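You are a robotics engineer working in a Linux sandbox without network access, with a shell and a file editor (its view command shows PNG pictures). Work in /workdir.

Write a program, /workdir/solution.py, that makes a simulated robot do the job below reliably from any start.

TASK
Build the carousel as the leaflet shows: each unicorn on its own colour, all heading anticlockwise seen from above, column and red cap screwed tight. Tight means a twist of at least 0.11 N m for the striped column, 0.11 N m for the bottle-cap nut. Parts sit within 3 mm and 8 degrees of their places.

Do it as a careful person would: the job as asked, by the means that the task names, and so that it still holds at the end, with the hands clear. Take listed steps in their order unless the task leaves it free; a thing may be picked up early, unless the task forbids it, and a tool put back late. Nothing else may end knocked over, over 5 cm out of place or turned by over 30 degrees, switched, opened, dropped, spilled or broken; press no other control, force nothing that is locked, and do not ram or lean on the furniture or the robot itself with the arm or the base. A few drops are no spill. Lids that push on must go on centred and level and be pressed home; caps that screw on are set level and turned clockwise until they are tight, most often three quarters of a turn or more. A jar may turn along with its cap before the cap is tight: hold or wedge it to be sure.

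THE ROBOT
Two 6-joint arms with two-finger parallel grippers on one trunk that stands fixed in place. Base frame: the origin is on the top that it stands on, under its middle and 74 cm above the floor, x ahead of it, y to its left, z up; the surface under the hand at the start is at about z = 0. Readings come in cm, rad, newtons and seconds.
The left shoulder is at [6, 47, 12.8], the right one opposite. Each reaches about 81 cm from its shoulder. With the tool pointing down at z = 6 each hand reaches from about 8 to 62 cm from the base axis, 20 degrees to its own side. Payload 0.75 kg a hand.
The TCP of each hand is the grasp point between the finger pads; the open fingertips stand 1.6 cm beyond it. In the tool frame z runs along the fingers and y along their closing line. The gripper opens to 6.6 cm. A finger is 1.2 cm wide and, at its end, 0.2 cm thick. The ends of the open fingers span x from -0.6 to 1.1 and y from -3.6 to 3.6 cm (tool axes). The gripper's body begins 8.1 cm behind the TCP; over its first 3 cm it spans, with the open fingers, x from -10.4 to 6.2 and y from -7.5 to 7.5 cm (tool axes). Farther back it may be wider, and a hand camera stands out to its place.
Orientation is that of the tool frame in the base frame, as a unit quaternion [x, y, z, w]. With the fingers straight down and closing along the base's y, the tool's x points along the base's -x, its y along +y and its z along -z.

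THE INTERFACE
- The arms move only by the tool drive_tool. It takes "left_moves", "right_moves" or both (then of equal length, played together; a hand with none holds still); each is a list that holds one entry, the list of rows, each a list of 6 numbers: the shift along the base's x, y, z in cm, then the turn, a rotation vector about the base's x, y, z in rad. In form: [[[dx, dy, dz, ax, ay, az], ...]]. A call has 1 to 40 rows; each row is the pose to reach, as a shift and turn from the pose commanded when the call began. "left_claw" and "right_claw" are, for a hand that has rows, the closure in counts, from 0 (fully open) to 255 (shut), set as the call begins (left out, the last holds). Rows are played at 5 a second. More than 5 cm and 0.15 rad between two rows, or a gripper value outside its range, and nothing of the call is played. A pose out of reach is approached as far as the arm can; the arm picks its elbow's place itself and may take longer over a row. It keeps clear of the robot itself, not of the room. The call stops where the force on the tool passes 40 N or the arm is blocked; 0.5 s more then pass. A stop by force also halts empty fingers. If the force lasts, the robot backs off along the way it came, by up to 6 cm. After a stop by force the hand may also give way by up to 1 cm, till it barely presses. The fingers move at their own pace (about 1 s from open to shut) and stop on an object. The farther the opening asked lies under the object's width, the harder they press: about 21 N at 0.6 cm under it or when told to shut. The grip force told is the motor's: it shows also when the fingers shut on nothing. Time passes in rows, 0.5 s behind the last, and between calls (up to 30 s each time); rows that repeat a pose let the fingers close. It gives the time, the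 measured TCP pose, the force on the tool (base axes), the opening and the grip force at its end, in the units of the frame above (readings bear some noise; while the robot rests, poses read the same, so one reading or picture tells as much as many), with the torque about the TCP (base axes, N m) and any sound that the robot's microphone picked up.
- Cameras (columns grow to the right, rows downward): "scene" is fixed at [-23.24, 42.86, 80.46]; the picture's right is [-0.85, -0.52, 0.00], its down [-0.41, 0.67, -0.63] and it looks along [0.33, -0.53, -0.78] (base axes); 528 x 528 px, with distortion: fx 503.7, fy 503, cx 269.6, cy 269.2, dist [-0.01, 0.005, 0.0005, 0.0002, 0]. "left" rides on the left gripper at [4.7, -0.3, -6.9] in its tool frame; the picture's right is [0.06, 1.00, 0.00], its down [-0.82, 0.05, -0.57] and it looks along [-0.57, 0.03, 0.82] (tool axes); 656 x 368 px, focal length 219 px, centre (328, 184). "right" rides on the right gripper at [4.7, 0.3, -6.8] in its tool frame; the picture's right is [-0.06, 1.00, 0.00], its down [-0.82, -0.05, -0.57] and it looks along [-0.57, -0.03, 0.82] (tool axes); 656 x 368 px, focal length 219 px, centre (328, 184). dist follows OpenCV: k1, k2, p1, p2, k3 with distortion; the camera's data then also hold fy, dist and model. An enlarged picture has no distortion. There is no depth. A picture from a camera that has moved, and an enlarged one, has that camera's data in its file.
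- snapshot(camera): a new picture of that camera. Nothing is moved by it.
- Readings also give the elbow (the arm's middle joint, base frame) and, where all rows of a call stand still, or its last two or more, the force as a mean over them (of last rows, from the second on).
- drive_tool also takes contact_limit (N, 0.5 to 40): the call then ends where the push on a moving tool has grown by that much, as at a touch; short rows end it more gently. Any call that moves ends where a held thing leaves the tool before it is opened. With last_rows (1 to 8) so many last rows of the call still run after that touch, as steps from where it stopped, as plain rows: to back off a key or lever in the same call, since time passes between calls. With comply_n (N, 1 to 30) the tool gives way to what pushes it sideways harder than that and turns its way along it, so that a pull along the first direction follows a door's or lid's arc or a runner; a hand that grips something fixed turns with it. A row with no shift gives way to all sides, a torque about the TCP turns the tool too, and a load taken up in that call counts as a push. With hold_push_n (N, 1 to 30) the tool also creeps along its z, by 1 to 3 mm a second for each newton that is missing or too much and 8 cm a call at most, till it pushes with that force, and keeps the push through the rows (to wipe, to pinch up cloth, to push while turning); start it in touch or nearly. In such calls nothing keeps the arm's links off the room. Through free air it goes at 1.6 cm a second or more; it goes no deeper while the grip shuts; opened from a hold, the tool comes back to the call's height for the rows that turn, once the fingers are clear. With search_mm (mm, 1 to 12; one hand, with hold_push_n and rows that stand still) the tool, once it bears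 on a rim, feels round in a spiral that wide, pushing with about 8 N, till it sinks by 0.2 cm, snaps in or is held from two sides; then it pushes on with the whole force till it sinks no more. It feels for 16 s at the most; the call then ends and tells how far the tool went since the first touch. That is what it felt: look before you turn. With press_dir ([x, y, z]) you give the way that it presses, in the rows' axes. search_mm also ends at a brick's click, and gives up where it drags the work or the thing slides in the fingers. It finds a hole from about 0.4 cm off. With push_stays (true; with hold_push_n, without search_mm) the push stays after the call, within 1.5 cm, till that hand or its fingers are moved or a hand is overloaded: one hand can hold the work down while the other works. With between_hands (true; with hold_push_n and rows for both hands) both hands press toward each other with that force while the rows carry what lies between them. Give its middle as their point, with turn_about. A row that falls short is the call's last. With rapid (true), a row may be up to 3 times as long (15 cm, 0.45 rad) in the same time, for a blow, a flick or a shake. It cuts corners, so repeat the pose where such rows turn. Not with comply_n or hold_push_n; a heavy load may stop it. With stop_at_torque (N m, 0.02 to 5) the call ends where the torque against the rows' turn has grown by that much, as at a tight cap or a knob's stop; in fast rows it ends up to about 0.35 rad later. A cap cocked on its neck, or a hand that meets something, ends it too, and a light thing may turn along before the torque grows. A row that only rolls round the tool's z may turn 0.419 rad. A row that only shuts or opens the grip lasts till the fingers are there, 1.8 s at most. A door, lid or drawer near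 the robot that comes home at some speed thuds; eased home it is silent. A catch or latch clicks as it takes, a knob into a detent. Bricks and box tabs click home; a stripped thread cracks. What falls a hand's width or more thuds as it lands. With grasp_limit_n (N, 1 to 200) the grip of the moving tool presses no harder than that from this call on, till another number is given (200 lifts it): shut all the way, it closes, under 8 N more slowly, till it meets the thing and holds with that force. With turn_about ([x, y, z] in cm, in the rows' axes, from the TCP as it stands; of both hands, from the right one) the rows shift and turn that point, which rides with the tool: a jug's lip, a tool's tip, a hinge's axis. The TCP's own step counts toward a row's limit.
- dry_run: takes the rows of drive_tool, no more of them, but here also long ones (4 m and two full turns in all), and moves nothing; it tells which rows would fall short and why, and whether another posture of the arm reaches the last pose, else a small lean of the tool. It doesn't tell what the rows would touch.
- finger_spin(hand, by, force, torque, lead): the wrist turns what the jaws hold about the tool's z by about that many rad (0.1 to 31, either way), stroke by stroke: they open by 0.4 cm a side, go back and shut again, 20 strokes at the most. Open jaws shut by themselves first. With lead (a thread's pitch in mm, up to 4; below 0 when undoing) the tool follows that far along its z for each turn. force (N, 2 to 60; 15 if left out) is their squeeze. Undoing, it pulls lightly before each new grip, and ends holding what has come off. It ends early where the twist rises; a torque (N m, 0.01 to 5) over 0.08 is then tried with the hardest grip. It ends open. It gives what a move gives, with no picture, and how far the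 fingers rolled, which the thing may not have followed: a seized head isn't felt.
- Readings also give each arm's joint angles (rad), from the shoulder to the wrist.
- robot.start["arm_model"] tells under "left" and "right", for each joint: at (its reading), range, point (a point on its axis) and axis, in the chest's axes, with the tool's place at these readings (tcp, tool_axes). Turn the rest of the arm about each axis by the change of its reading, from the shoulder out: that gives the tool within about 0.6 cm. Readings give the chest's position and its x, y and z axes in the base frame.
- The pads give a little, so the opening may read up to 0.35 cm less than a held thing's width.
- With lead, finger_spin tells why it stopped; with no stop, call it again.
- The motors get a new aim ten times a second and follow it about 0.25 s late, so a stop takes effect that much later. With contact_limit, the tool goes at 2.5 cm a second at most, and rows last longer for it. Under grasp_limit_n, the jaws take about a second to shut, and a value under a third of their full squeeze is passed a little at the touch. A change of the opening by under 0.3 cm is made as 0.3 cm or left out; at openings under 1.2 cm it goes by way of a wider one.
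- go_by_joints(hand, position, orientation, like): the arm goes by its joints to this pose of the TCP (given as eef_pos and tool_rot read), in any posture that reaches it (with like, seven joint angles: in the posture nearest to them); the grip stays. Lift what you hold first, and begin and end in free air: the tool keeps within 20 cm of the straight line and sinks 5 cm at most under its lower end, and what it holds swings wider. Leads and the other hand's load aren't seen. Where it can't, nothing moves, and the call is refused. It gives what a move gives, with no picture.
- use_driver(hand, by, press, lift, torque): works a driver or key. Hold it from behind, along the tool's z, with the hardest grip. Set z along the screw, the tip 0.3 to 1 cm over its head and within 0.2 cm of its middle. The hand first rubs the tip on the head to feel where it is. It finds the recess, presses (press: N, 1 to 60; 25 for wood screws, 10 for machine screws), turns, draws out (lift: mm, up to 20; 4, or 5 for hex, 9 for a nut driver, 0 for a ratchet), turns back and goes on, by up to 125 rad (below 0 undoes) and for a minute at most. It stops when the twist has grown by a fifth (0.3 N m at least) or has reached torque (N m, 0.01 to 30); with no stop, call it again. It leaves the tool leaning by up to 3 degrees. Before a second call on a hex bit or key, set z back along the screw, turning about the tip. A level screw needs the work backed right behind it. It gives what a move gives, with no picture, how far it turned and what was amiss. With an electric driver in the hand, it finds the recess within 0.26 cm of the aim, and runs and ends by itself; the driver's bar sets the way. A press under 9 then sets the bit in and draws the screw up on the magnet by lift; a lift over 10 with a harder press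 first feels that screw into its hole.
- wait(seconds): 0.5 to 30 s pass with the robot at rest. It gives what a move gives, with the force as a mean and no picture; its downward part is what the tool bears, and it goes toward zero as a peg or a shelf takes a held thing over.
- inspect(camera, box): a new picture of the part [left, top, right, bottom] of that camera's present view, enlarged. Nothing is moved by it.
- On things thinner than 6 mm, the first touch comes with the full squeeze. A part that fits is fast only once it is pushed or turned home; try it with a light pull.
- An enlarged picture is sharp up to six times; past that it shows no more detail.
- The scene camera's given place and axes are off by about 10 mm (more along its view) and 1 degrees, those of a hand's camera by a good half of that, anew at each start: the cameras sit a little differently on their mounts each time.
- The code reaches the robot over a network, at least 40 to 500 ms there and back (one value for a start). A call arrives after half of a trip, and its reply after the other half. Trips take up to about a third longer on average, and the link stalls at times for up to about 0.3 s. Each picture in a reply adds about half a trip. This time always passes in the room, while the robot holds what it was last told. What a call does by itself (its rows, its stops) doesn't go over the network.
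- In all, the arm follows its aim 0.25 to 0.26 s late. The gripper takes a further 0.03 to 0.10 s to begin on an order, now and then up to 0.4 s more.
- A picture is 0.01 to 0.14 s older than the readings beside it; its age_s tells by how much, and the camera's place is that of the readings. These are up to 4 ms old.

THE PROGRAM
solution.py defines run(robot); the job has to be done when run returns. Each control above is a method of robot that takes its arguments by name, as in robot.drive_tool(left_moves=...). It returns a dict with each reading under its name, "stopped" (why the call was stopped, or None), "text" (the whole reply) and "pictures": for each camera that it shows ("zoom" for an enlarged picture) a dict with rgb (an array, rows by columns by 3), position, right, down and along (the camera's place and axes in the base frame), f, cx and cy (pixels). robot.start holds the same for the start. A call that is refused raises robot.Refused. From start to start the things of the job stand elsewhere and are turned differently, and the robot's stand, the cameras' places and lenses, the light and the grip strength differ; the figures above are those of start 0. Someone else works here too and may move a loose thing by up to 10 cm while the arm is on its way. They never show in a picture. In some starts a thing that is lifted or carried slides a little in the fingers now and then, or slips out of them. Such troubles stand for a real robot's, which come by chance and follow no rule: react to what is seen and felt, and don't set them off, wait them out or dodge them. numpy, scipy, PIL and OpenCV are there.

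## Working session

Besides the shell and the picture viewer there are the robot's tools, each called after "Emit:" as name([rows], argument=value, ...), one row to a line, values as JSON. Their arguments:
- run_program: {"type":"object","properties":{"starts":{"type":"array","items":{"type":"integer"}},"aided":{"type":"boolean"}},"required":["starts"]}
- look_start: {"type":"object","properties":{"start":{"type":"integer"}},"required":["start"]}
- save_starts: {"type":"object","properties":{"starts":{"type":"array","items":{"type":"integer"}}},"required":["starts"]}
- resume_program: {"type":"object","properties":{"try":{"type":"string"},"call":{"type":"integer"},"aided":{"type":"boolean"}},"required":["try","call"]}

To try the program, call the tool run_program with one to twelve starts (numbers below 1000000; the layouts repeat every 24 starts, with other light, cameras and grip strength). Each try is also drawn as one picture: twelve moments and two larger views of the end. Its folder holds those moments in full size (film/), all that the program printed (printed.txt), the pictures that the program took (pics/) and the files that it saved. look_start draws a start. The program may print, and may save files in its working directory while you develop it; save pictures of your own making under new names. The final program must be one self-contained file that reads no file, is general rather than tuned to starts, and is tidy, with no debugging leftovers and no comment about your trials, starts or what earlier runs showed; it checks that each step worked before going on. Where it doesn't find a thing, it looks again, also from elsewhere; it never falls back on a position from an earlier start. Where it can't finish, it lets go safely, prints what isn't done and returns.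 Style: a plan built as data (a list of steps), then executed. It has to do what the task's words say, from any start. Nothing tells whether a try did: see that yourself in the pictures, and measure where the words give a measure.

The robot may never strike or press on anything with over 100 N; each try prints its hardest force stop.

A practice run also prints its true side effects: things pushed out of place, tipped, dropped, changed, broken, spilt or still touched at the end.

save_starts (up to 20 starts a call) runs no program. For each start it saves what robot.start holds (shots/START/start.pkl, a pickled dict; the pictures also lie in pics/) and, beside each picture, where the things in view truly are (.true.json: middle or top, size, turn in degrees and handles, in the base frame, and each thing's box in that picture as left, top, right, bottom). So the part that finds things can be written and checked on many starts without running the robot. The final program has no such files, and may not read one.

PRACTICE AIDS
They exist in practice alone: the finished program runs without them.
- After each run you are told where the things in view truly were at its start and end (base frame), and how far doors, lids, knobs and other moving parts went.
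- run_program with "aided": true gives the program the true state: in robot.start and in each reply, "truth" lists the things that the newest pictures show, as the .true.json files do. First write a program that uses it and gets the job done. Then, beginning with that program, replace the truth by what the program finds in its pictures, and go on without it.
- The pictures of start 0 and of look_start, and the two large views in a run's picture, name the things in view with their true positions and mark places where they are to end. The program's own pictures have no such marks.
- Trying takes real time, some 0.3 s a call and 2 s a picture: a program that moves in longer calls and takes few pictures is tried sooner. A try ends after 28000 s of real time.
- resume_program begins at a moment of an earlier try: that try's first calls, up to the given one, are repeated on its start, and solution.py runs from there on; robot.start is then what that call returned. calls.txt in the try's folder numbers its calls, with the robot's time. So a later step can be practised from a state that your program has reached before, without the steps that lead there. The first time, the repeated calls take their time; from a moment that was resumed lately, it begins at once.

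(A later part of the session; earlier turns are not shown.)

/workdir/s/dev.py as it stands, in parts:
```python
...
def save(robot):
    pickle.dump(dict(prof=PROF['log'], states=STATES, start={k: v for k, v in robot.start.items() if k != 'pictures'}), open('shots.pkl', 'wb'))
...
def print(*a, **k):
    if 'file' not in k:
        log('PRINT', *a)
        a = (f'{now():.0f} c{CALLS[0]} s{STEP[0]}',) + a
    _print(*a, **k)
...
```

```bash
cd /workdir; python w/meas.py /tmp/r087.txt; python - <<'E'
from PIL import Image
fs=['runs/087_start164/pics/565_zoom.png','runs/087_start164/pics/568_zoom.png','runs/087_start164/film/11_1078s.png',
'runs/087_start166/pics/559_zoom.png','runs/087_start166/pics/561_zoom.png','runs/087_start166/film/11_1070s.png',
'runs/087_start169/pics/588_zoom.png','runs/087_start169/pics/591_zoom.png','runs/087_start169/film/11_1111s.png',
'runs/087_start171/pics/566_zoom.png','runs/087_start171/pics/568_zoom.png','runs/087_start171/film/11_1179s.png']
W=Image.new('RGB',(1500,2000))
for i,f in enumerate(fs):
    im=Image.open(f).convert('RGB'); print(f,im.size); im.thumbnail((500,500)); W.paste(im,((i%3)*500,(i//3)*500))
W.save('/tmp/m087.png')
E
```

```text
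164 p r-0.30 t-0.10 |0.32| +0  v r+0.06 t-0.05 |0.08| +0
165 p r-0.29 t-0.01 |0.29| +0  y r-0.27 t-0.04 |0.27| +0  g r+0.21 t-0.04 |0.22| +0  b r+0.27 t-0.10 |0.28| +0  v r-0.23 t-0.10 |0.25| +0
166 y r+0.04 t+0.07 |0.08| +0  g r-0.11 t-0.05 |0.12| +0  b r+0.04 t-0.01 |0.04| +0  v r-0.06 t-0.06 |0.09| +0
168 p r+0.20 t+0.12 |0.23| +0  y r-0.14 t+0.07 |0.16| +0  g r-0.19 t-0.07 |0.20| +0  b r+0.17 t-0.10 |0.20| +0  v r+0.17 t+0.09 |0.20| +0
169 p r+0.01 t-0.07 |0.07| +0  g r-0.21 t+0.04 |0.21| +0  b r+0.26 t-0.02 |0.26| +0  v r-0.01 t-0.06 |0.06| +0
171 p r-0.10 t+0.01 |0.10| +0  g r-0.28 t-0.12 |0.31| +0  b r-0.06 t+0.01 |0.06| +0  v r+0.00 t+0.10 |0.10| +0
173 p r+0.32 t-0.02 |0.32| +0  y r+0.01 t+0.01 |0.01| +1  g r-0.15 t+0.02 |0.15| +0  b r-0.08 t+0.03 |0.09| +0  v r+0.07 t+0.07 |0.10| +0
174 p r+0.09 t+0.06 |0.10| +0  y r-0.12 t-0.13 |0.18| +0  g r-0.06 t-0.10 |0.12| +0  b r+0.12 t-0.08 |0.15| +0  v r-0.11 t+0.10 |0.14| +0
175 p r+0.14 t-0.00 |0.14| +0  y r+0.31 t+0.33 |0.45| +0  g r+0.34 t-0.07 |0.34| +0  b r-0.19 t-0.14 |0.24| +0  v r-0.37 t+0.20 |0.42| -1
176 p r-0.01 t+0.04 |0.04| +0  y r-0.05 t+0.03 |0.06| +0  g r-0.28 t+0.04 |0.28| +0  b r-0.07 t+0.05 |0.09| +0  v r+0.00 t-0.01 |0.01| +0
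177 p r-0.16 t+0.02 |0.16| +0  y r+0.21 t+0.06 |0.22| +0  g r+0.35 t-0.03 |0.35| +0  b r+0.10 t-0.11 |0.15| +1  v r-0.32 t-0.14 |0.35| +0
194 p r-0.11 t+0.08 |0.13| +0  y r-0.01 t+0.07 |0.07| +0  g r+0.29 t+0.20 |0.36| +0  b r-0.23 t-0.04 |0.23| +0  v r+0.25 t-0.07 |0.26| +0
runs/087_start164/pics/565_zoom.png (656, 368)
runs/087_start164/pics/568_zoom.png (656, 368)
runs/087_start164/film/11_1078s.png (640, 400)
runs/087_start166/pics/559_zoom.png (656, 368)
runs/087_start166/pics/561_zoom.png (656, 368)
runs/087_start166/film/11_1070s.png (640, 400)
runs/087_start169/pics/588_zoom.png (656, 368)
runs/087_start169/pics/591_zoom.png (656, 368)
runs/087_start169/film/11_1111s.png (640, 400)
runs/087_start171/pics/566_zoom.png (656, 368)
runs/087_start171/pics/568_zoom.png (656, 368)
runs/087_start171/film/11_1179s.png (640, 400)
```

View /tmp/m087.png

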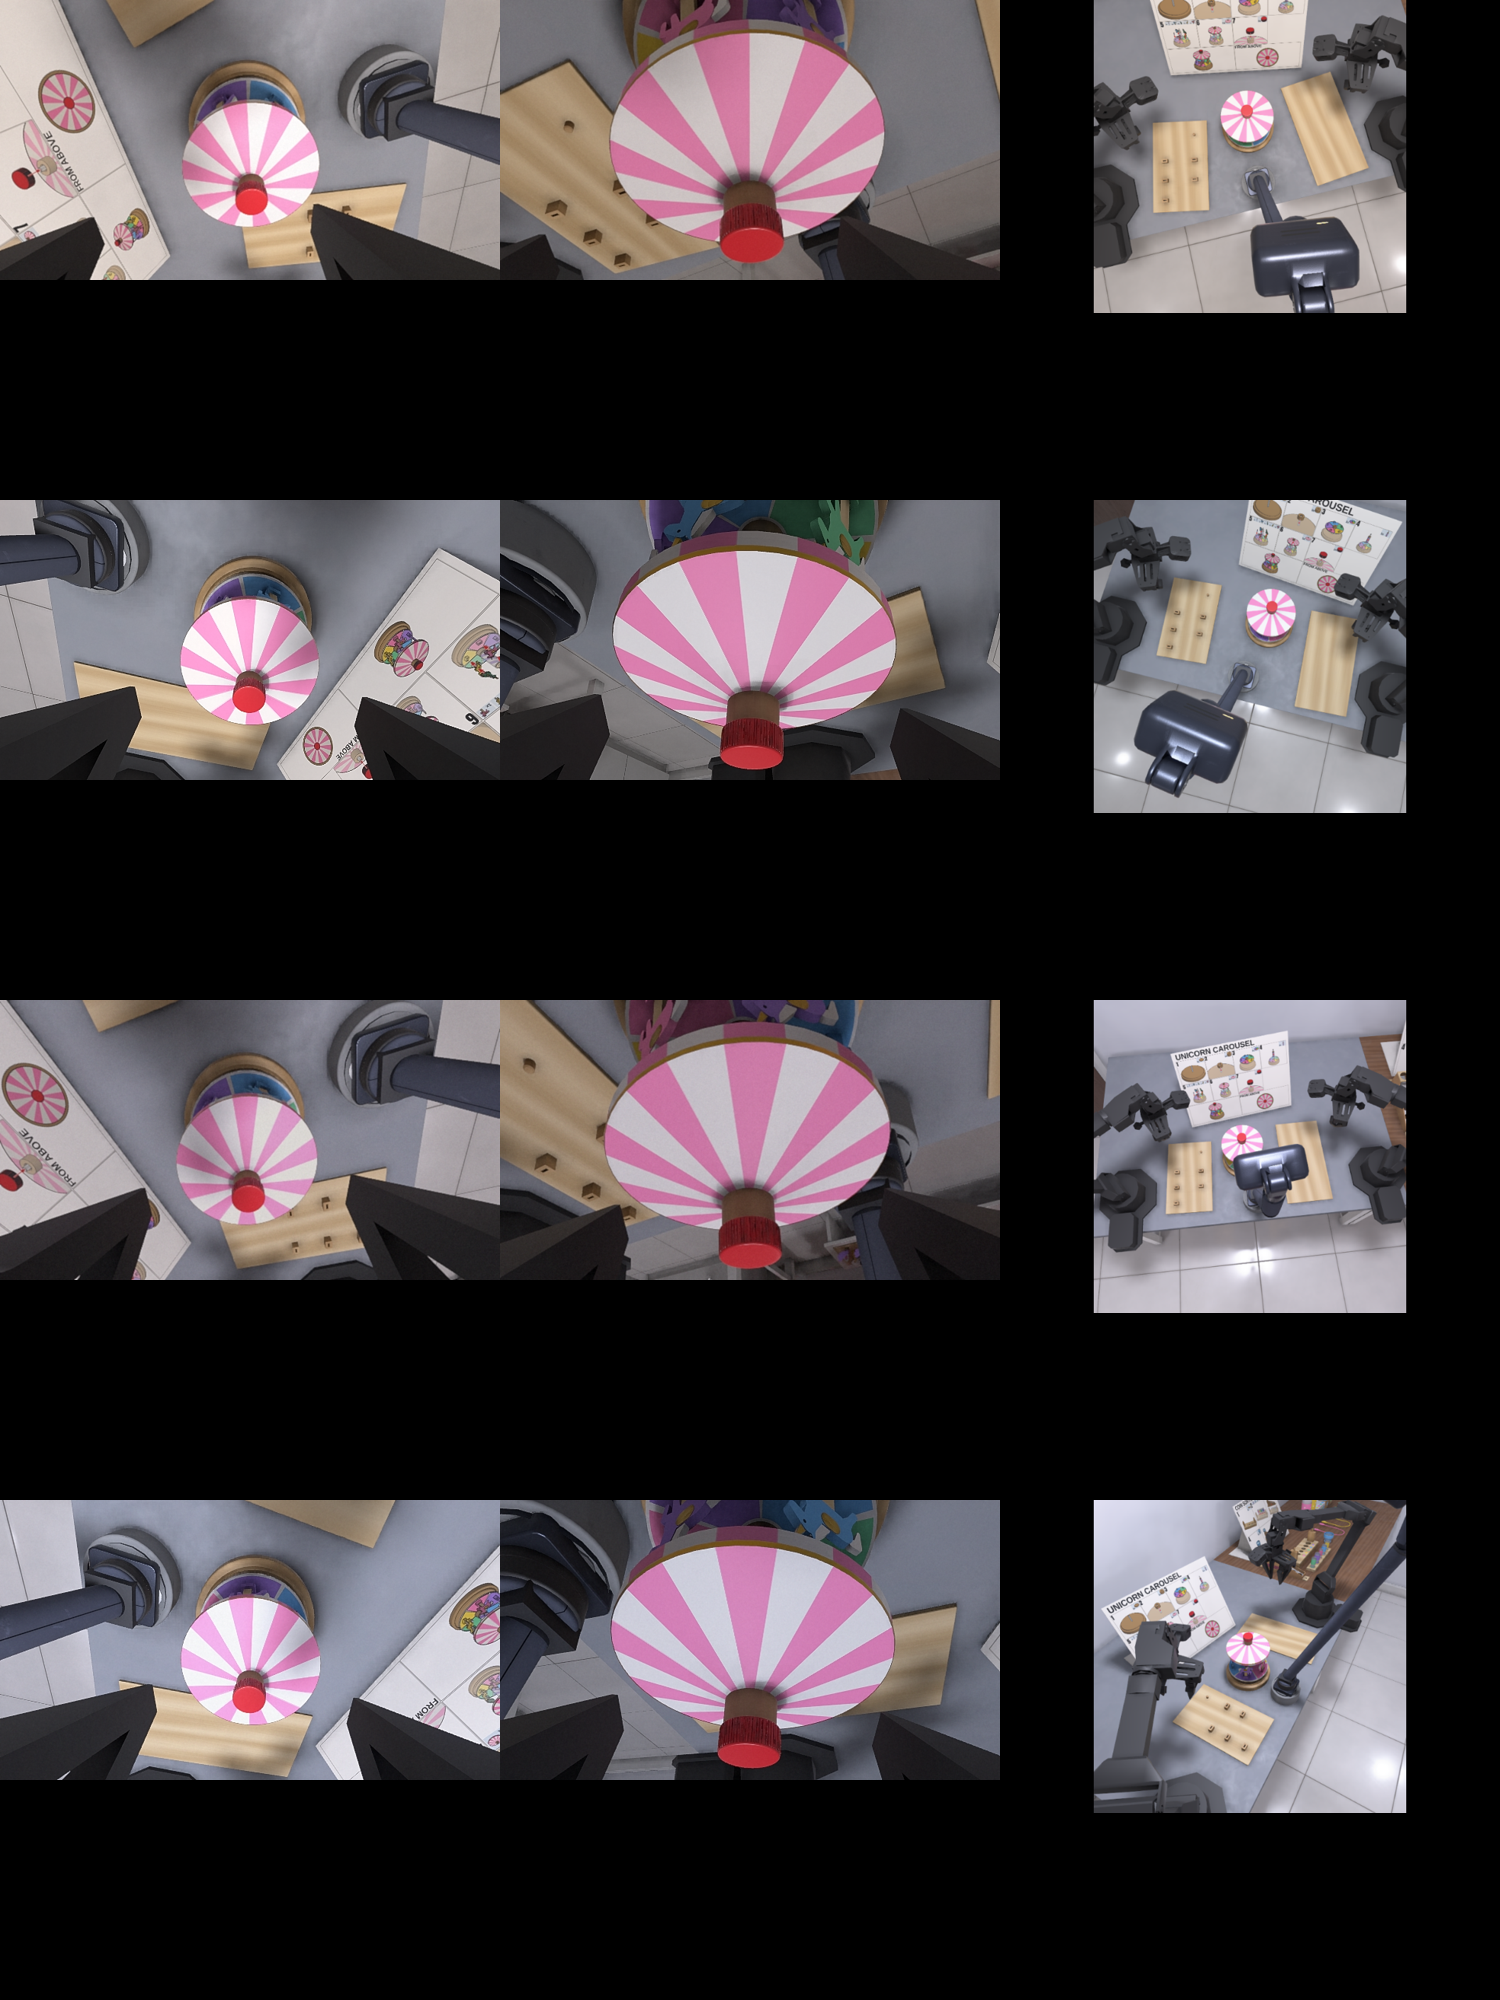

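```bash
cd /workdir; ls; ls s w | head -150; cat s/mk.sh; wc -l s/*.py; ls shots | head -30; cat shots/0/pics/000_scene.true.json 2>/dev/null | head -c 3500
```

```text
__pycache__
old
pics
runs
s
shots
solution.py
start0
w
s:
a_geo.py
b_vis.py
c_parts.py
d_arm.py
dev.py
e_cell.py
f_job.py
g_plan.py
mk.sh
old
res.py
res.sh

w:
a.png
b.png
b1.py
b2.py
b3.py
b4.py
bundle.py
c1.py
c2.py
c3.py
c4.py
cal.py
cal011.pkl
e58.py
ev.py
f1.py
f2.py
fake.py
g1.py
g2.py
g3.py
g4.py
id.py
k1.py
lay.py
lb.py
ld.py
lib0.py
m0.png
m1.png
m2.png
m3.png
meas.py
mkset.py
mock
mock.py
mock_more.py
mont.py
mounts.npy
o.png
o1.txt
o3.txt
poses011.pkl
prof.py
rf.py
shapes.py
st.py
stats.py
strips.py
strokes.py
t.py
t1.py
t1.txt
t10.py
t11.py
t12.py
t13.py
t14.py
t15.py
t16.py
t17.py
t18.py
t19.py
t2.py
t20.py
t21.py
t22.py
t23.py
t24.py
t25.py
t3.py
t30.py
t31.py
t32.py
t33.py
t34.py
t35.py
t36.py
t37.py
t38.py
t4.py
t40.py
t5.py
t6.py
t7.py
t8.py
t9.py
tr.py
v.py
vis.py
vv.py
x_cap.py
x_cap146.py
x_dry.py
x_e1.py
x_e2.py
x_e3.py
x_e4.py
x_e5.py
x_e6.py
x_e7.py
x_e8.py
x_lean.py
x_lib.py
x_run.py
x_step.py
x_tip.py
x_undo.py
x_until.py
x_wring.py
z.py
#!/bin/sh
cd /workdir/s; cat [a-z]_*.py "$@" > ../solution.py; python3 -m py_compile ../solution.py
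    96 s/a_geo.py
   249 s/b_vis.py
   342 s/c_parts.py
   376 s/d_arm.py
   199 s/dev.py
   263 s/e_cell.py
   554 s/f_job.py
    45 s/g_plan.py
     1 s/res.py
  2125 total
0
1
10
11
12
13
14
15
16
17
18
19
2
20
21
22
23
3
4
5
6
7
8
9
{"time_s": 0.0, "things": [{"name": "carousel base", "centre": [17.3, -3.3, 3.8], "size": [16.0, 16.0, 7.6], "yaw": 42.0, "tilt": 0, "foot_top_z": [0.0, 7.6], "box": [176, 257, 258, 327]}, {"name": "wooden spacer", "centre": [-1.3, 25.5, 1.2], "size": [2.6, 2.6, 1.4], "yaw": 87.0, "tilt": 24, "foot_top_z": [0.0, 2.3], "box": [201, 459, 219, 478]}, {"name": "carousel deck", "centre": [4.5, -29.4, 1.6], "size": [13.8, 13.9, 2.0], "yaw": 94.0, "tilt": 0, "foot_top_z": [0.6, 2.6], "box": [303, 208, 368, 257]}, {"name": "pink carousel unicorn", "centre": [8.5, 24.2, 4.2], "size": [4.8, 0.4, 7.1], "yaw": -95.0, "tilt": 1, "foot_top_z": [0.6, 7.7], "box": [149, 402, 172, 437]}, {"name": "yellow carousel unicorn", "centre": [2.5, 24.7, 4.2], "size": [4.8, 0.4, 7.1], "yaw": -95.0, "tilt": 1, "foot_top_z": [0.6, 7.7], "box": [178, 424, 201, 459]}, {"name": "green carousel unicorn", "centre": [14.5, 23.7, 4.2], "size": [4.8, 0.4, 7.1], "yaw": -95.0, "tilt": 1, "foot_top_z": [0.6, 7.7], "box": [121, 382, 144, 415]}, {"name": "blue carousel unicorn", "centre": [7.8, 15.2, 4.2], "size": [4.8, 0.4, 7.1], "yaw": -95.0, "tilt": 1, "foot_top_z": [0.6, 7.7], "box": [188, 360, 208, 393]}, {"name": "purple carousel unicorn", "centre": [13.7, 14.8, 4.2], "size": [4.8, 0.4, 7.1], "yaw": -95.0, "tilt": 1, "foot_top_z": [0.6, 7.7], "box": [161, 341, 182, 374]}, {"name": "striped canopy", "centre": [21.7, -31.0, 3.0], "size": [14.4, 14.4, 4.8], "yaw": -88.0, "tilt": 0, "foot_top_z": [0.6, 5.4], "box": [239, 177, 302, 224]}, {"name": "striped column", "centre": [21.8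, 14.1, 6.8], "size": [2.5, 2.5, 12.4], "yaw": 85.0, "tilt": 0, "foot_top_z": [0.6, 13.0], "box": [124, 307, 149, 354]}, {"name": "bottle-cap nut", "centre": [21.6, 26.8, 1.3], "size": [3.0, 3.0, 1.4], "yaw": 143.0, "tilt": 0, "foot_top_z": [0.6, 2.1], "box": [82, 393, 103, 413]}, {"name": "carousel leaflet", "centre": [46.6, -3.6, 13.3], "size": [42.0, 19.3, 26.5], "yaw": -101.0, "tilt": 0, "foot_top_z": [0.0, 26.5], "box": [10, 90, 208, 322]}, {"name": "canopy board", "centre": [12.0, -25.9, 0.3], "size": [17.0, 33.0, 0.6], "yaw": -91.0, "tilt": 0, "foot_top_z": [0.0, 0.6], "box": [213, 200, 383, 290]}, {"name": "rider board", "centre": [12.7, 19.4, 1.1], "size": [17.0, 28.0, 2.1], "yaw": -95.0, "tilt": 0, "foot_top_z": [0.0, 2.1], "box": [70, 321, 260, 488]}]}
```

```bash
cd /workdir; grep -n "^def \|^class \|^    def " solution.py; cat runs/087_start175/printed.txt
```

```text
13:class Trouble(Exception):
22:def norm(v):
26:def unit(v):
31:def ramp(x, a, b):
35:def wrap(angle):
39:def pose(place=(0, 0, 0), turn=(0, 0, 0)):
47:def moved(T, X):
51:def rotvec(T):
55:def gap_to(A, B):
60:def shifted(T, by):
64:def raised(T, height):
68:def between(A, B, share):
73:def yawed(degrees, place=(0, 0, 0)):
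77:def yaw_of(T):
81:def tilt_of(T):
85:def hand_pose(place, yaw, pitch=0):
90:def ring(n, start=0, end=2 * np.pi):
95:def bearing(degrees):
107:def likeness(rgb, paints):
134:class View:
137:    def __init__(self, picture):
145:    def moved(self, T):
150:    def halved(self):
158:    def eye(self, T):
162:    def project(self, X):
166:    def cover(self, points):
174:    def pixels(self, uv):
178:    def sees(self, uv, margin=2):
182:    def sample(self, uv):
186:    def balance(self, points):
195:    def paint(self, paints, spread=0):
208:class Edge:
211:    def __init__(self, X, along, out, inside='any', outside='any', shown=True, weight=1., darker=0):
216:    def moved(self, T):
220:    def facing(self, eye, sign=1, least=0.):
225:def merged(edges):
232:def circle(radius, z, n, *paints, arc=(0, 2 * np.pi), **more):
237:def line(a, b, n, out, *paints, **more):
242:def flanks(radius, low, high, eye, n, *paints, **more):
251:def rounded_rim(radius, z, rounding, eye, n, *paints, **more):
262:def find_edges(view, edges, T, reach):
298:class Fit:
304:    def __init__(self, views, outline, guess, slack, reach=.6):
338:def best_fit(views, outline, guesses, slack, reach, enough):
359:def rings(n, *sizes):
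363:def stud_outline(low, top, eye):
368:def bore_outline(top):
372:class Part:
381:    def __init__(self):
388:    def size(self):
392:    def broad(self):
396:    def slack(self):
401:    def place(self):
404:    def frame(self, margin=1.):
408:    def grasp(self, yaw, pitch=0):
413:    def grasps(self):
416:    def clearance(self, grasp):
420:    def upright(self, T):
424:    def squared(self, grip):
430:    def distance(self, X):
436:    def hides(self, X, eye, shrink=0.):
447:    def outline(self, eye):
455:class Base(Part):
460:    def edges(self, eye):
468:    def outline(self, eye):
475:class Spacer(Part):
481:    def edges(self, eye):
486:class Deck(Part):
495:    def slot(colour):
499:    def edges(self, eye):
521:class Column(Part):
528:    def edges(self, eye):
533:class Canopy(Part):
541:    def edges(self, eye):
557:class Cap(Part):
562:    def edges(self, eye):
567:class Unicorn(Part):
586:    def __init__(self, colour):
602:    def grasps(self):
605:    def prods(self):
609:    def off_rim(self, X):
614:    def distance(self, X):
617:    def hides(self, X, eye, shrink=0.):
625:    def edges(self, eye):
645:class Trunk(Part):
651:def paint_scores(views, part, places):
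670:def candidates(views, part, low, high, others=(), most=3):
699:def finger_outline(opening):
711:def cover_fingers(view, opening):
729:def hand_pieces(opening):
736:def hand_distance(X, opening):
744:class Arm:
747:    def __init__(self, robot, readings, side):
766:    def reading(self, name):
769:    def call(self, control, **arguments):
779:    def chain(self, q):
789:    def bend(self, q):
795:    def tool_at(self, q):
799:    def q(self):
805:    def tool(self):
809:    def opening(self):
812:    def holds(self, part):
815:    def solve(self, T, near=None):
840:    def ease(self, q):
845:    def clears_itself(self, T, opening, spare):
857:    def straight(self, q, T, pace=1.):
869:    def rows(self, a, b):
875:    def droop(self, q):
880:    def anchor(self):
891:    def steps(self, a, b):
897:    def command(self, aims, opening=None, **options):
915:    def play(self, path, **options):
925:    def way_to(self, *poses, pace=1.):
934:    def slide(self, T, pace=1., **options):
937:    def settle(self, T, within=.12, rise=1.):
955:    def set_opening(self, opening):
959:    def wind_back(self):
963:    def circling(self, axis, turns, push):
975:    def relax(self):
978:    def spin(self, axis, push):
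986:    def wring(self, axis, push, wanted):
997:    def aimed(self, point, yaw, elevation, distance, off=20):
1003:    def heading(self, point):
1007:    def body(self):
1014:    def picture(self, box=None):
1022:    def find_mount(self):
1049:    def look(self, at=None):
1077:class Cell:
1080:    def __init__(self, robot):
1090:    def other(self, arm):
1093:    def known(self, *but):
1096:    def gauge(self, arm, opening, skip=(), moving=True):
1116:    def rest_pose(self, arm):
1119:    def way(self, arm, goal, room):
1152:    def travel(self, arm, T, opening=None):
1162:    def rest(self, arm):
1166:    def free(self, arm, poses, gap=1.5):
1173:    def look(self, arm, at=None):
1180:    def outline(self, parts, T):
1198:    def put(self, part, T):
1206:    def search(self, views, part, low, high):
1225:    def find_again(self, arm, part):
1235:    def locate(self, arm):
1239:    def find_base(self, view):
1246:    def calibrate(self, _):
1272:    def adjust(self, sightings):
1286:    def views_of(self, arm, middle, radius, ways):
1298:    def bare_spot(self, arm, part, avoid):
1310:    def survey(self, parts):
1335:class Job(Cell):
1338:    def __init__(self, robot):
1344:    def seat(self, part):
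1350:    def entry(self, part):
1356:    def height(self, part):
1360:    def stoop(self, part):
1364:    def marks(self, part):
1373:    def settings(self, arm, part, grip):
1383:    def missed(self, T):
1387:    def choose_grasp(self, arm, part):
1405:    def choose(self, parts):
1414:    def refit(self, arm, part, reach=.7):
1425:    def fit_load(self, arm, views):
1441:    def check_load(self, arm):
1446:    def watch(self, arm, points, mark, across, elevations):
1464:    def watch_load(self, arm, across):
1471:    def register(self, view, parts, at):
1480:    def measure(self, arm):
1497:    def fit_seated(self, watcher, part, height):
1512:    def check_seat(self, watcher, part, height=0.):
1528:    def leaning(self, parts):
1545:    def close(self, arm, part):
1553:    def take(self, arm, part, grasp):
1574:    def pick(self, arm, part, grasp):
1581:    def let_go(self, arm):
1586:    def release(self, arm):
1592:    def rise(self, arm, height):
1597:    def bring(self, arm):
1611:    def line_up(self, arm, turn):
1623:    def press_to(self, arm, seat, height, enough):
1629:    def gets_home(self, arm, seat):
1642:    def insert(self, arm, turn):
1655:    def deck_marks(self, waiting):
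1664:    def best_turn(self, arm, hold, marks):
1679:    def turn_deck(self, arm, marks):
1687:    def set_aside(self, waiting, least):
1704:    def bring_slot_round(self, waiting, least):
1720:    def nudge(self, part, more):
1738:    def regrip(self, arm, part):
1750:    def take_to_screw(self, part):
1762:    def set_down(self, arm):
1773:    def holder(self):
1776:    def put_on(self, parts):
1807:    def screw(self, parts):
1826:    def straighten(self, parts):
1837:    def clear_up(self, _):
1841:    def get_clear(self):
1854:    def recover(self):
1872:    def give_up(self):
1904:def carry_out(job, step, names):
1918:def run(robot):
The carousel is built.
```

```bash
cd /workdir; sed -n 1,100p solution.py; sed -n 355,650p solution.py
```

```text
"""Builds the unicorn carousel: spacer, deck, column, five unicorns, canopy and cap. Lengths are in cm."""
import copy
from contextlib import suppress
from functools import cache

import cv2
import numpy as np
from numpy.linalg import inv
from scipy.optimize import least_squares
from scipy.spatial.transform import Rotation


class Trouble(Exception):
    """A step did not go as it should."""


# ---------------------------------------------------------------- geometry

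UP = np.array([0., 0., 1.])


def norm(v):
    return np.linalg.norm(v, axis=-1)


def unit(v):
    v = np.asarray(v, float)
    return v / np.maximum(norm(v), 1e-9)[..., None]


def ramp(x, a, b):
    return np.clip((x - a) / (b - a), 0, 1)


def wrap(angle):
    return (angle + np.pi) % (2 * np.pi) - np.pi


def pose(place=(0, 0, 0), turn=(0, 0, 0)):
    """A 4 x 4 pose from a place and a rotation vector or matrix."""
    T, turn = np.eye(4), np.array(turn, float)
    T[:3, :3] = turn if turn.ndim == 2 else cv2.Rodrigues(turn)[0]
    T[:3, 3] = place
    return T


def moved(T, X):
    return np.asarray(X, float) @ T[:3, :3].T + T[:3, 3]


def rotvec(T):
    return Rotation.from_matrix(T[:3, :3]).as_rotvec()


def gap_to(A, B):
    """The shift and the turn that lead from pose A to pose B."""
    return np.r_[B[:3, 3] - A[:3, 3], rotvec(B @ inv(A))]


def shifted(T, by):
    return pose(by) @ T


def raised(T, height):
    return shifted(T, height * UP)


def between(A, B, share):
    gap = gap_to(A, B) * share
    return pose(A[:3, 3] + gap[:3], pose(turn=gap[3:])[:3, :3] @ A[:3, :3])


def yawed(degrees, place=(0, 0, 0)):
    return pose(place, np.radians(degrees) * UP)


def yaw_of(T):
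    return np.degrees(np.arctan2(T[1, 0] - T[0, 1], T[0, 0] + T[1, 1]))


def tilt_of(T):
    return np.degrees(np.arccos(np.clip(T[2, 2], -1, 1)))


def hand_pose(place, yaw, pitch=0):
    """Fingers down, the camera looking toward yaw, and the fingertips swung that way by pitch (degrees)."""
    return yawed(yaw, place) @ pose(turn=(0, np.radians(180 - pitch), 0))


def ring(n, start=0, end=2 * np.pi):
    a = start + (end - start) * (np.arange(n) + .5) / n
    return np.c_[np.cos(a), np.sin(a), 0 * a]


def bearing(degrees):
    return yawed(degrees)[:3, 0]


# ---------------------------------------------------------------- pictures

OWN_SHRINK = .12  # keeps a part from hiding its own outline
FLOOR, SLOT_RADIUS, SLOT_TOP = .44, 5.605, 1.61  # on the deck


def rings(n, *sizes):
    return np.concatenate([ring(n) * radius + z * UP for radius, z in sizes])


def stud_outline(low, top, eye):
    end = circle(.29, top, 16, '!wood').facing(eye, -1, .2)
    return flanks(STUD, low + .3, top - .2, eye, 20, '!wood') + [end]


def bore_outline(top):
    return [circle(.44, top - .11, 20, darker=1), circle(.56, top, 20, 'wood', 'wood', weight=.3)]


class Part:
    """A part made of upright cylinders: radius, bottom, top, and the place of the axis if it is off the middle."""
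    name, solids, level, turns, lean = '', [], 0., [0], .03
    thread, wobble = 0., (.03, .03, .001)  # how far it screws down; how far off its turn may be once it is on
    flat, play = False, (.35, (.06, .06, .03))  # play: how far off its pose in the fingers may be
    feel, bite = [(0, -.8)], .35  # its way in (to the side, up) from where it begins to engage; how deep it must get
    asides = [0]  # how far to the side the hand goes for a look at it
    width, hold, pitches = 0., (0, 0, 0), [0]  # between the pads; the pad's point that meets the axis, and how high

    def __init__(self):
        self.T, self.held = None, False
        self.cylinders = [(solid + (0, 0))[:5] for solid in self.solids]
        self.skin = np.concatenate([ring(int(7 + 4 * r)) * r + [x, y, z] for r, low, high, x, y in self.cylinders
                                    for z in np.linspace(low, high, int((high - low) / (1 + r / 2)) + 2)])

    @property
    def size(self):
        return np.ptp(self.skin, axis=0).max()

    @property
    def broad(self):
        return self.size > 13

    @property
    def slack(self):
        """How far off a guess of its turn may be, about each of its axes."""
        return np.array([self.lean, self.lean, .3 if len(self.turns) > 1 else .001])

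    @property
    def place(self):
        return self.T[:3, 3]

    def frame(self, margin=1.):
        """Points around the part, for a picture to take in."""
        return moved(self.T, self.skin + margin * np.sign(self.skin - self.skin.mean(0)))

    def grasp(self, yaw, pitch=0):
        """A tool pose, in the part's frame, for taking it."""
        x, z, height = self.hold
        return hand_pose(height * UP, yaw, pitch) @ pose((-x, 0, -z))

    def grasps(self):
        return [self.grasp(yaw, pitch) for pitch in self.pitches for yaw in range(0, 360, 8)]

    def clearance(self, grasp):
        """How far above this grasp the fingertips clear the part."""
        return max(self.skin[:, 2].max() - grasp[2, 3] + TIP, 2.5)

    def upright(self, T):
        """The upright pose in which the part is held at the same point as in T."""
        return yawed(yaw_of(T), moved(T, self.hold[2] * UP) - self.hold[2] * UP)

    def squared(self, grip):
        """The pose in the tool frame that the shutting fingers push the part into."""
        z = unit(grip[:3, 2] * [1, 0, 1])
        x = unit(np.cross(grip[:3, 1] * [not self.flat, 1, not self.flat], z))
        return pose(grip[:3, 3] * [1, 0, 1], np.c_[x, np.cross(z, x), z])

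    def distance(self, X):
        """How far points lie outside the part."""
        sides = np.array([(norm(X[:, :2] - [x, y]) - r, np.maximum(low - X[:, 2], X[:, 2] - high))
                          for r, low, high, x, y in self.cylinders])
        return (np.linalg.norm(sides.clip(0), axis=1) + sides.max(1).clip(None, 0)).min(0)

    def hides(self, X, eye, shrink=0.):
        """Whether the part stands between points and the eye."""
        way, hidden = eye - X, np.zeros(len(X), bool)
        rise = np.where(np.abs(way[:, 2]) < 1e-6, 1e-6, way[:, 2])
        for r, low, high, x, y in self.cylinders:
            enter, leave = np.sort([(z - X[:, 2]) / rise for z in (low + shrink, high - shrink)], axis=0).clip(0, 1)
            off = X[:, :2] - [x, y]
            nearest = np.clip(-(off * way[:, :2]).sum(1) / (norm(way[:, :2]) ** 2 + 1e-9), enter, leave)
            hidden |= (leave > enter) & (norm(off + way[:, :2] * nearest[:, None]) < r - shrink)
        return hidden

    def outline(self, eye):
        edges = merged(self.edges(eye))
        hidden = self.hides(np.concatenate([edge.X for edge in edges]), eye, OWN_SHRINK)
        for edge, gone in zip(edges, np.split(hidden, np.cumsum([len(edge.X) for edge in edges]))):
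            edge.shown &= ~gone
        return edges


class Base(Part):
    name, solids = 'base', [(8, 0, 1.8), (7.7, 1.8, 2.2), (7.18, 2.2, 2.7), (6.9, 2.7, 3.03), (STUD + .15, 3.03, 7.6)]
    spots = [(rings(6, (3, 3), (6, 3)), 'wood', 1), (rings(16, (7.4, 2.2)), 'wood', 1),
             (rings(20, (9.2, 1.5)), '!wood', .85)]

    def edges(self, eye):
        upper = rounded_rim(7.18, 3.03, .44, eye, 90, 'wood', '!wood')
        behind = upper.X + (upper.X - eye) * ((upper.X[:, 2] - 2.1) / (eye[2] - upper.X[:, 2]))[:, None]
        upper.shown &= norm(behind[:, :2]) > 8
        return [rounded_rim(8, 2.2, .445, eye, 90, 'wood', '!wood'), upper,
                circle(7.18, 2.2, 70, 'wood', 'wood', weight=.3).facing(eye, 1, .3),
                circle(STUD, 3.03, 12, '!wood', 'wood', weight=.5).facing(eye)] + stud_outline(3.03, 7.6, eye)

    def outline(self, eye):
        edges = self.edges(eye)
        for edge in edges[:3]:
            edge.shown &= ~self.hides(edge.X, eye, OWN_SHRINK)
        return edges


class Spacer(Part):
    name, solids, level, lean = 'spacer', [(1.3, 0, 1.4)], 3.03, .3
    width, hold, pitches = 2.6, (.35, 1, .95), [0, 15, 30]
    spots = [(rings(6, (.2, 1.25)), 'hole', .9), (rings(10, (.95, 1.4)), 'wood', 1),
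             (rings(10, (.95, 1.4)), '!hole', .9)]

    def edges(self, eye):
        return [circle(1.3, 1.4, 50, 'wood'), circle(1.3, 0, 50, 'wood', weight=.4).facing(eye, 1, .1),
                *flanks(1.3, .1, 1.3, eye, 8, 'wood'), *bore_outline(1.4)]


class Deck(Part):
    name, level, turns = 'deck', 4.43, range(0, 360, 15)
    width, hold, pitches = 2.8, (.35, 1, 1.45), [0, 15]
    solids = [(7, 0, FLOOR), (1.4, FLOOR, 2)] + [
        (.56, FLOOR, SLOT_TOP, *moved(yawed(72 * k), [SLOT_RADIUS, y, 0])[:2]) for k in range(5) for y in (-.35, .35)]
    spots = [(np.array([r * bearing(72 * k + a) + FLOOR * UP for r in (2.8, 5.9) for a in (-22, 22)]),
              colour + ' glare', 1) for k, colour in enumerate(COLOURS)]

    @staticmethod
    def slot(colour):
        """Where the unicorn of that colour stands on the deck."""
        return yawed(72 * COLOURS.index(colour)) @ yawed(90, (SLOT_RADIUS, 0, .4))

    def edges(self, eye):
        edges = [circle(7, FLOOR, 70, 'white', '!white', weight=.3).facing(eye, -1),
                 circle(7, 0, 70, 'grey', weight=.3).facing(eye, 1, .3), circle(1.4, 2, 40, 'wood'), *bore_outline(2)]
        half = np.pi / 5 - .037
        for k, colour in enumerate(COLOURS):
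            middle, u, v = 2 * np.pi * k / 5, bearing(72 * k), bearing(72 * k + 90)
            mouth, paint = u * SLOT_RADIUS + SLOT_TOP * UP, colour + ' glare'
            edges.append(circle(6.8, FLOOR, 20, paint, '!' + colour, arc=(middle - .93 * half, middle + .93 * half)))
            for sign in (-1, 1):
                spoke = bearing(np.degrees(middle + sign * half))
                edges.append(line(2 * spoke + FLOOR * UP, 6.5 * spoke + FLOOR * UP, 14, sign * np.cross(UP, spoke),
                                  paint, '!' + colour))
                for out, along, n in ((.172 * u, .38 * v, 8), (.476 * v, .12 * u, 3)):
                    side = mouth + sign * out
                    edges.append(line(side - along, side + along, n, sign * unit(out), 'any', paint, darker=1))
                for out, along, n in ((.495 * u, .7 * v, 10), (.8 * v, .42 * u, 6)):
                    side = mouth + sign * out
                    edges.append(line(side - along, side + along, n, sign * unit(out), paint, paint,
                                      darker=-1).facing(eye, 1, .2))
        return edges


class Column(Part):
    name, solids, level = 'column', [(1.25, 0, 8.5), (STUD, 8.5, 12.4)], 6.5
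    width, hold, thread = 2.5, (.25, 0, 7), .5
    side = np.outer(np.linspace(.8, 6.5, 13), UP)
    spots = [(side, 'purple', .6), (side, '!purple', .3), (rings(8, (.9, 8.5)), 'wood', .9),
             (rings(10, (2.4, 8.5)), '!purple', .85)]

    def edges(self, eye):
        return [circle(1.235, 8.5, 40, 'wood'), circle(1.235, 0, 40, 'wood', weight=.5).facing(eye, 1, .05),
                *flanks(1.255, .6, 8, eye, 40, 'purple white'), *stud_outline(8.5, 12.4, eye)]


class Canopy(Part):
    name, level = 'canopy', 13.27
    width, hold, pitches, feel, bite = 2.7, (.35, 1, 4.15), [15, 25], [(0, -2.7)], 2.2
    solids = [(7.2, 0, .96), (5.2, .96, 1.7), (3.2, 1.7, 2.5), (1.348, 2.5, 4.8)]
    roof = np.r_[rings(17, (3.5, 2.4)), rings(23, (6.3, 1.3))]
    spots = [(roof, 'pink', .6), (roof, '!pink', .35), (roof, 'pink white', 1), (rings(6, (.95, 4.8)), 'wood ribs', .9),
             (rings(14, (8.3, .5)), '!pink', 1)]

    def edges(self, eye):
        apex, slope, stripes = 3.7 * UP, .381, 'pink white'
        rim, distance = circle(7.2, .96, 120, stripes, '!pink'), max(norm(eye[:2]), 1e-6)
        rim.shown &= slope * rim.out @ eye + eye[2] > apex[2]
        edges = [rim, circle(7.2, 0, 90, stripes, '!pink').facing(eye, 1, .3),
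                 *flanks(7.2, .05, .7, eye, 14, stripes, '!pink'), circle(1.348, 4.8, 40, 'wood'),
                 circle(1.348, 3.19, 30, 'wood', stripes, weight=.5).facing(eye),
                 *flanks(1.348, 3.4, 4.7, eye, 6, 'wood', '!wood'), *bore_outline(4.8)]
        cosine = (apex[2] - eye[2]) / slope / distance
        for sign in (-1, 1) if abs(cosine) < .9 else ():
            u = bearing(np.degrees(np.arctan2(eye[1], eye[0]) + sign * np.arccos(cosine)))
            down = u - slope * UP
            edges.append(line(apex + 1.6 * down, apex + 7 * down, 24, unit(slope * u + UP), stripes, '!pink'))
        return edges


class Cap(Part):
    name, solids, level, lean = 'cap', [(1.5, 0, 1.4)], 18.07, .3
    width, hold, pitches, thread, bite = 3, (.3, 1, .95), [0, 15, 30, 37], .4, .22
    spots = [(rings(4, (.4, 1.4), (1.1, 1.4)), 'red', 1), (rings(10, (2.6, .7)), '!red', .9)]

    def edges(self, eye):
        return [rounded_rim(1.47, 1.4, .1, eye, 50, 'ribs', '!red'), circle(1.5, 0, 50, 'ribs', '!red').facing(eye),
                *flanks(1.5, .1, 1.2, eye, 12, 'ribs', '!red')]


class Unicorn(Part):
    """A flat figure on a stick, heading along its x."""
    turns, width, hold, asides = range(0, 360, 15), .35, (.35, .8, 4.1), [4.5, -4.5]
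    flat, play, wobble = True, ((.3, .03, .3), (.008, .06, .008)), (.06, .06, .15)
    feel, bite = [(0, -.15), (.3, -.2), (-.3, -.25), (.3, -.3), (0, -.35), (0, -1.1)], .6
    # Runs of its rim: paint, half the thickness, corners (x, z).
    rim = [('wood', .145, [(-.45, 3.3), (-.45, .14), (-.3, 0), (.3, 0), (.45, .14)]),
           ('coat', .2, [(.45, 3.32), (.71, 2.28), (.91, 2.18), (1.11, 2.29), (1.03, 3.3), (1.48, 3.16), (1.39, 2.42),
                         (1.58, 2.26), (1.79, 2.37), (1.92, 3.38), (1.4, 3.74), (1.49, 4.03), (1.42, 4.63),
                         (1.58, 5.13), (2.21, 4.95), (2.43, 5.12), (2.42, 5.41)]),
           ('horn', .145, [(1.73, 5.94), (2.06, 7.11)]),
           ('coat', .2, [(1.42, 6.13), (1.15, 6.12), (.93, 6.53)]),
           ('grey', .155, [(.91, 6.2), (.68, 6.08)]),
           ('coat', .2, [(-.06, 4.94), (-1.12, 4.83)]),
           ('grey', .155, [(-1.47, 4.69), (-2.21, 4.59), (-2.4, 4.34), (-2.28, 3.33), (-2.1, 3.33), (-1.82, 4.08)]),
           ('coat', .2, [(-1.68, 4.17), (-1.65, 3.87), (-1.54, 3.49), (-2.14, 2.4), (-1.99, 2.19), (-1.75, 2.21),
                         (-1.09, 3.32)])]
    solids = [(.45, 0, 3.3), (.8, 2.2, 4.8, -1.6, 0), (.8, 3.3, 5.5), (.8, 2.2, 7.1, 1.6, 0)]

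    def __init__(self, colour):
        super().__init__()
        self.colour, self.name = colour, f'{colour} unicorn'
        self.corners = np.array([(x, 0, z) for _, _, run in self.rim for x, z in run])
        self.sides = [(colour if paint == 'coat' else paint, half) for paint, half, run in self.rim for _ in run]
        self.skin = np.concatenate([self.corners + [0, y, 0] for y in (-.2, .2)])
        figure = np.ones((500, 500), np.uint8)
        cv2.fillPoly(figure, [np.round(self.corners[:, ::2] * 40 + [250, 100]).astype(np.int32)], 0)
        self.outside = np.subtract(*(cv2.distanceTransform(side, cv2.DIST_L2, 5) for side in (figure, 1 - figure))) / 40
        body = [(-1.3, 4.2), (-.9, 3.7), (0, 3.6), (.9, 3.8), (1, 4.5), (1.2, 5.3), (1.9, 5.4), (-1.8, 2.6), (1.6, 2.9)]
        head = [(1.2, 5.3), (1.9, 5.4), (1.5, 5.8), (2.2, 5.2), (1.7, 6.2), (1.85, 6.6)]
        self.spots = [(np.array([(x, 0, z) for x, z in body]), colour, 1),
                      (np.array([(x, y, 6) for x in (-1.5, 0) for y in (-1.3, 1.3)] + [(-3.4, 0, 4), (3.4, 0, 4)]),
                       '!' + colour, .7),
                      (np.array([(x, 0, z) for x, z in head]), colour + ' horn', 1)]

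    def grasps(self):
        return [self.grasp(yaw, pitch) for yaw in (0, 180) for pitch in (-27, 27)]

    def prods(self):
        """Tool poses, in its frame, at which the shut fingers touch its horn from the front."""
        return [hand_pose((2.8, 0, 7.1), yaw) @ pose((-.4, 0, -.4)) for yaw in (90, 270, 70, 110, 250, 290)]

    def off_rim(self, X):
        cell = X[..., ::2] * 40 + [250, 100]
        within = cell.clip(0, 499)
        return self.outside[within[..., 1].astype(int), within[..., 0].astype(int)] + norm(cell - within) / 40

    def distance(self, X):
        return np.hypot(self.off_rim(X).clip(0), (np.abs(X[:, 1]) - .2).clip(0))

    def hides(self, X, eye, shrink=0.):
        way = unit(eye - X)
        drift = np.where(np.abs(way[:, 1]) < 1e-4, 1e-4, way[:, 1])
        half = np.abs(X[:, 1]) - .005 if shrink == OWN_SHRINK else .2
        enter, leave = np.sort([(-half - X[:, 1]) / drift, (half - X[:, 1]) / drift], axis=0).clip(0, norm(X) + 7)
        rays = X + way * np.linspace(enter, leave, 24)[..., None]
        return (leave > enter) & (self.off_rim(rays) < .05 - shrink).any(0)

    def edges(self, eye):
        near = np.array([0, np.sign(eye[1]) or 1, 0])
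        ends = np.roll(self.corners, -1, 0)
        outs = unit(np.cross([0, 1, 0], ends - self.corners))
        seen = ((eye - self.corners) * outs).sum(1) > 0
        edges, over_deck = [], self.place[2] > 3  # there it stands before its own colour
        for k, (a, b, out, (paint, half)) in enumerate(zip(self.corners, ends, outs, self.sides)):
            half *= SQUASH if self.held else 1
            paints = (paint, '!' + paint if paint == self.colour and not over_deck else 'any')
            a, b, n = .95 * a + .05 * b, .05 * a + .95 * b, int(norm(b - a) / .12) + 2
            if seen[k]:
                edges.append(line(a - half * near, b - half * near, n, -near, *paints))
            if seen[k] != (abs(eye[1]) > half):
                edges.append(line(a + half * near, b + half * near, n, near if seen[k] else out, *paints))
            corner, before = self.corners[k], self.sides[k - 1][0]
            if seen[k] and seen[k - 1] and before != paint:
                edges.append(line(corner - .08 * near, corner + .08 * near, 3, unit(a - b), paint, before))
        return edges


class Trunk(Part):
    name, solids = 'trunk', [(5.7, 0, 8), (3.3, 8, 56), (8.5, 0, 16, 4, 47), (8.5, 0, 16, 4, -47)]


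# ---------------------------------------------------------------- finding parts
```

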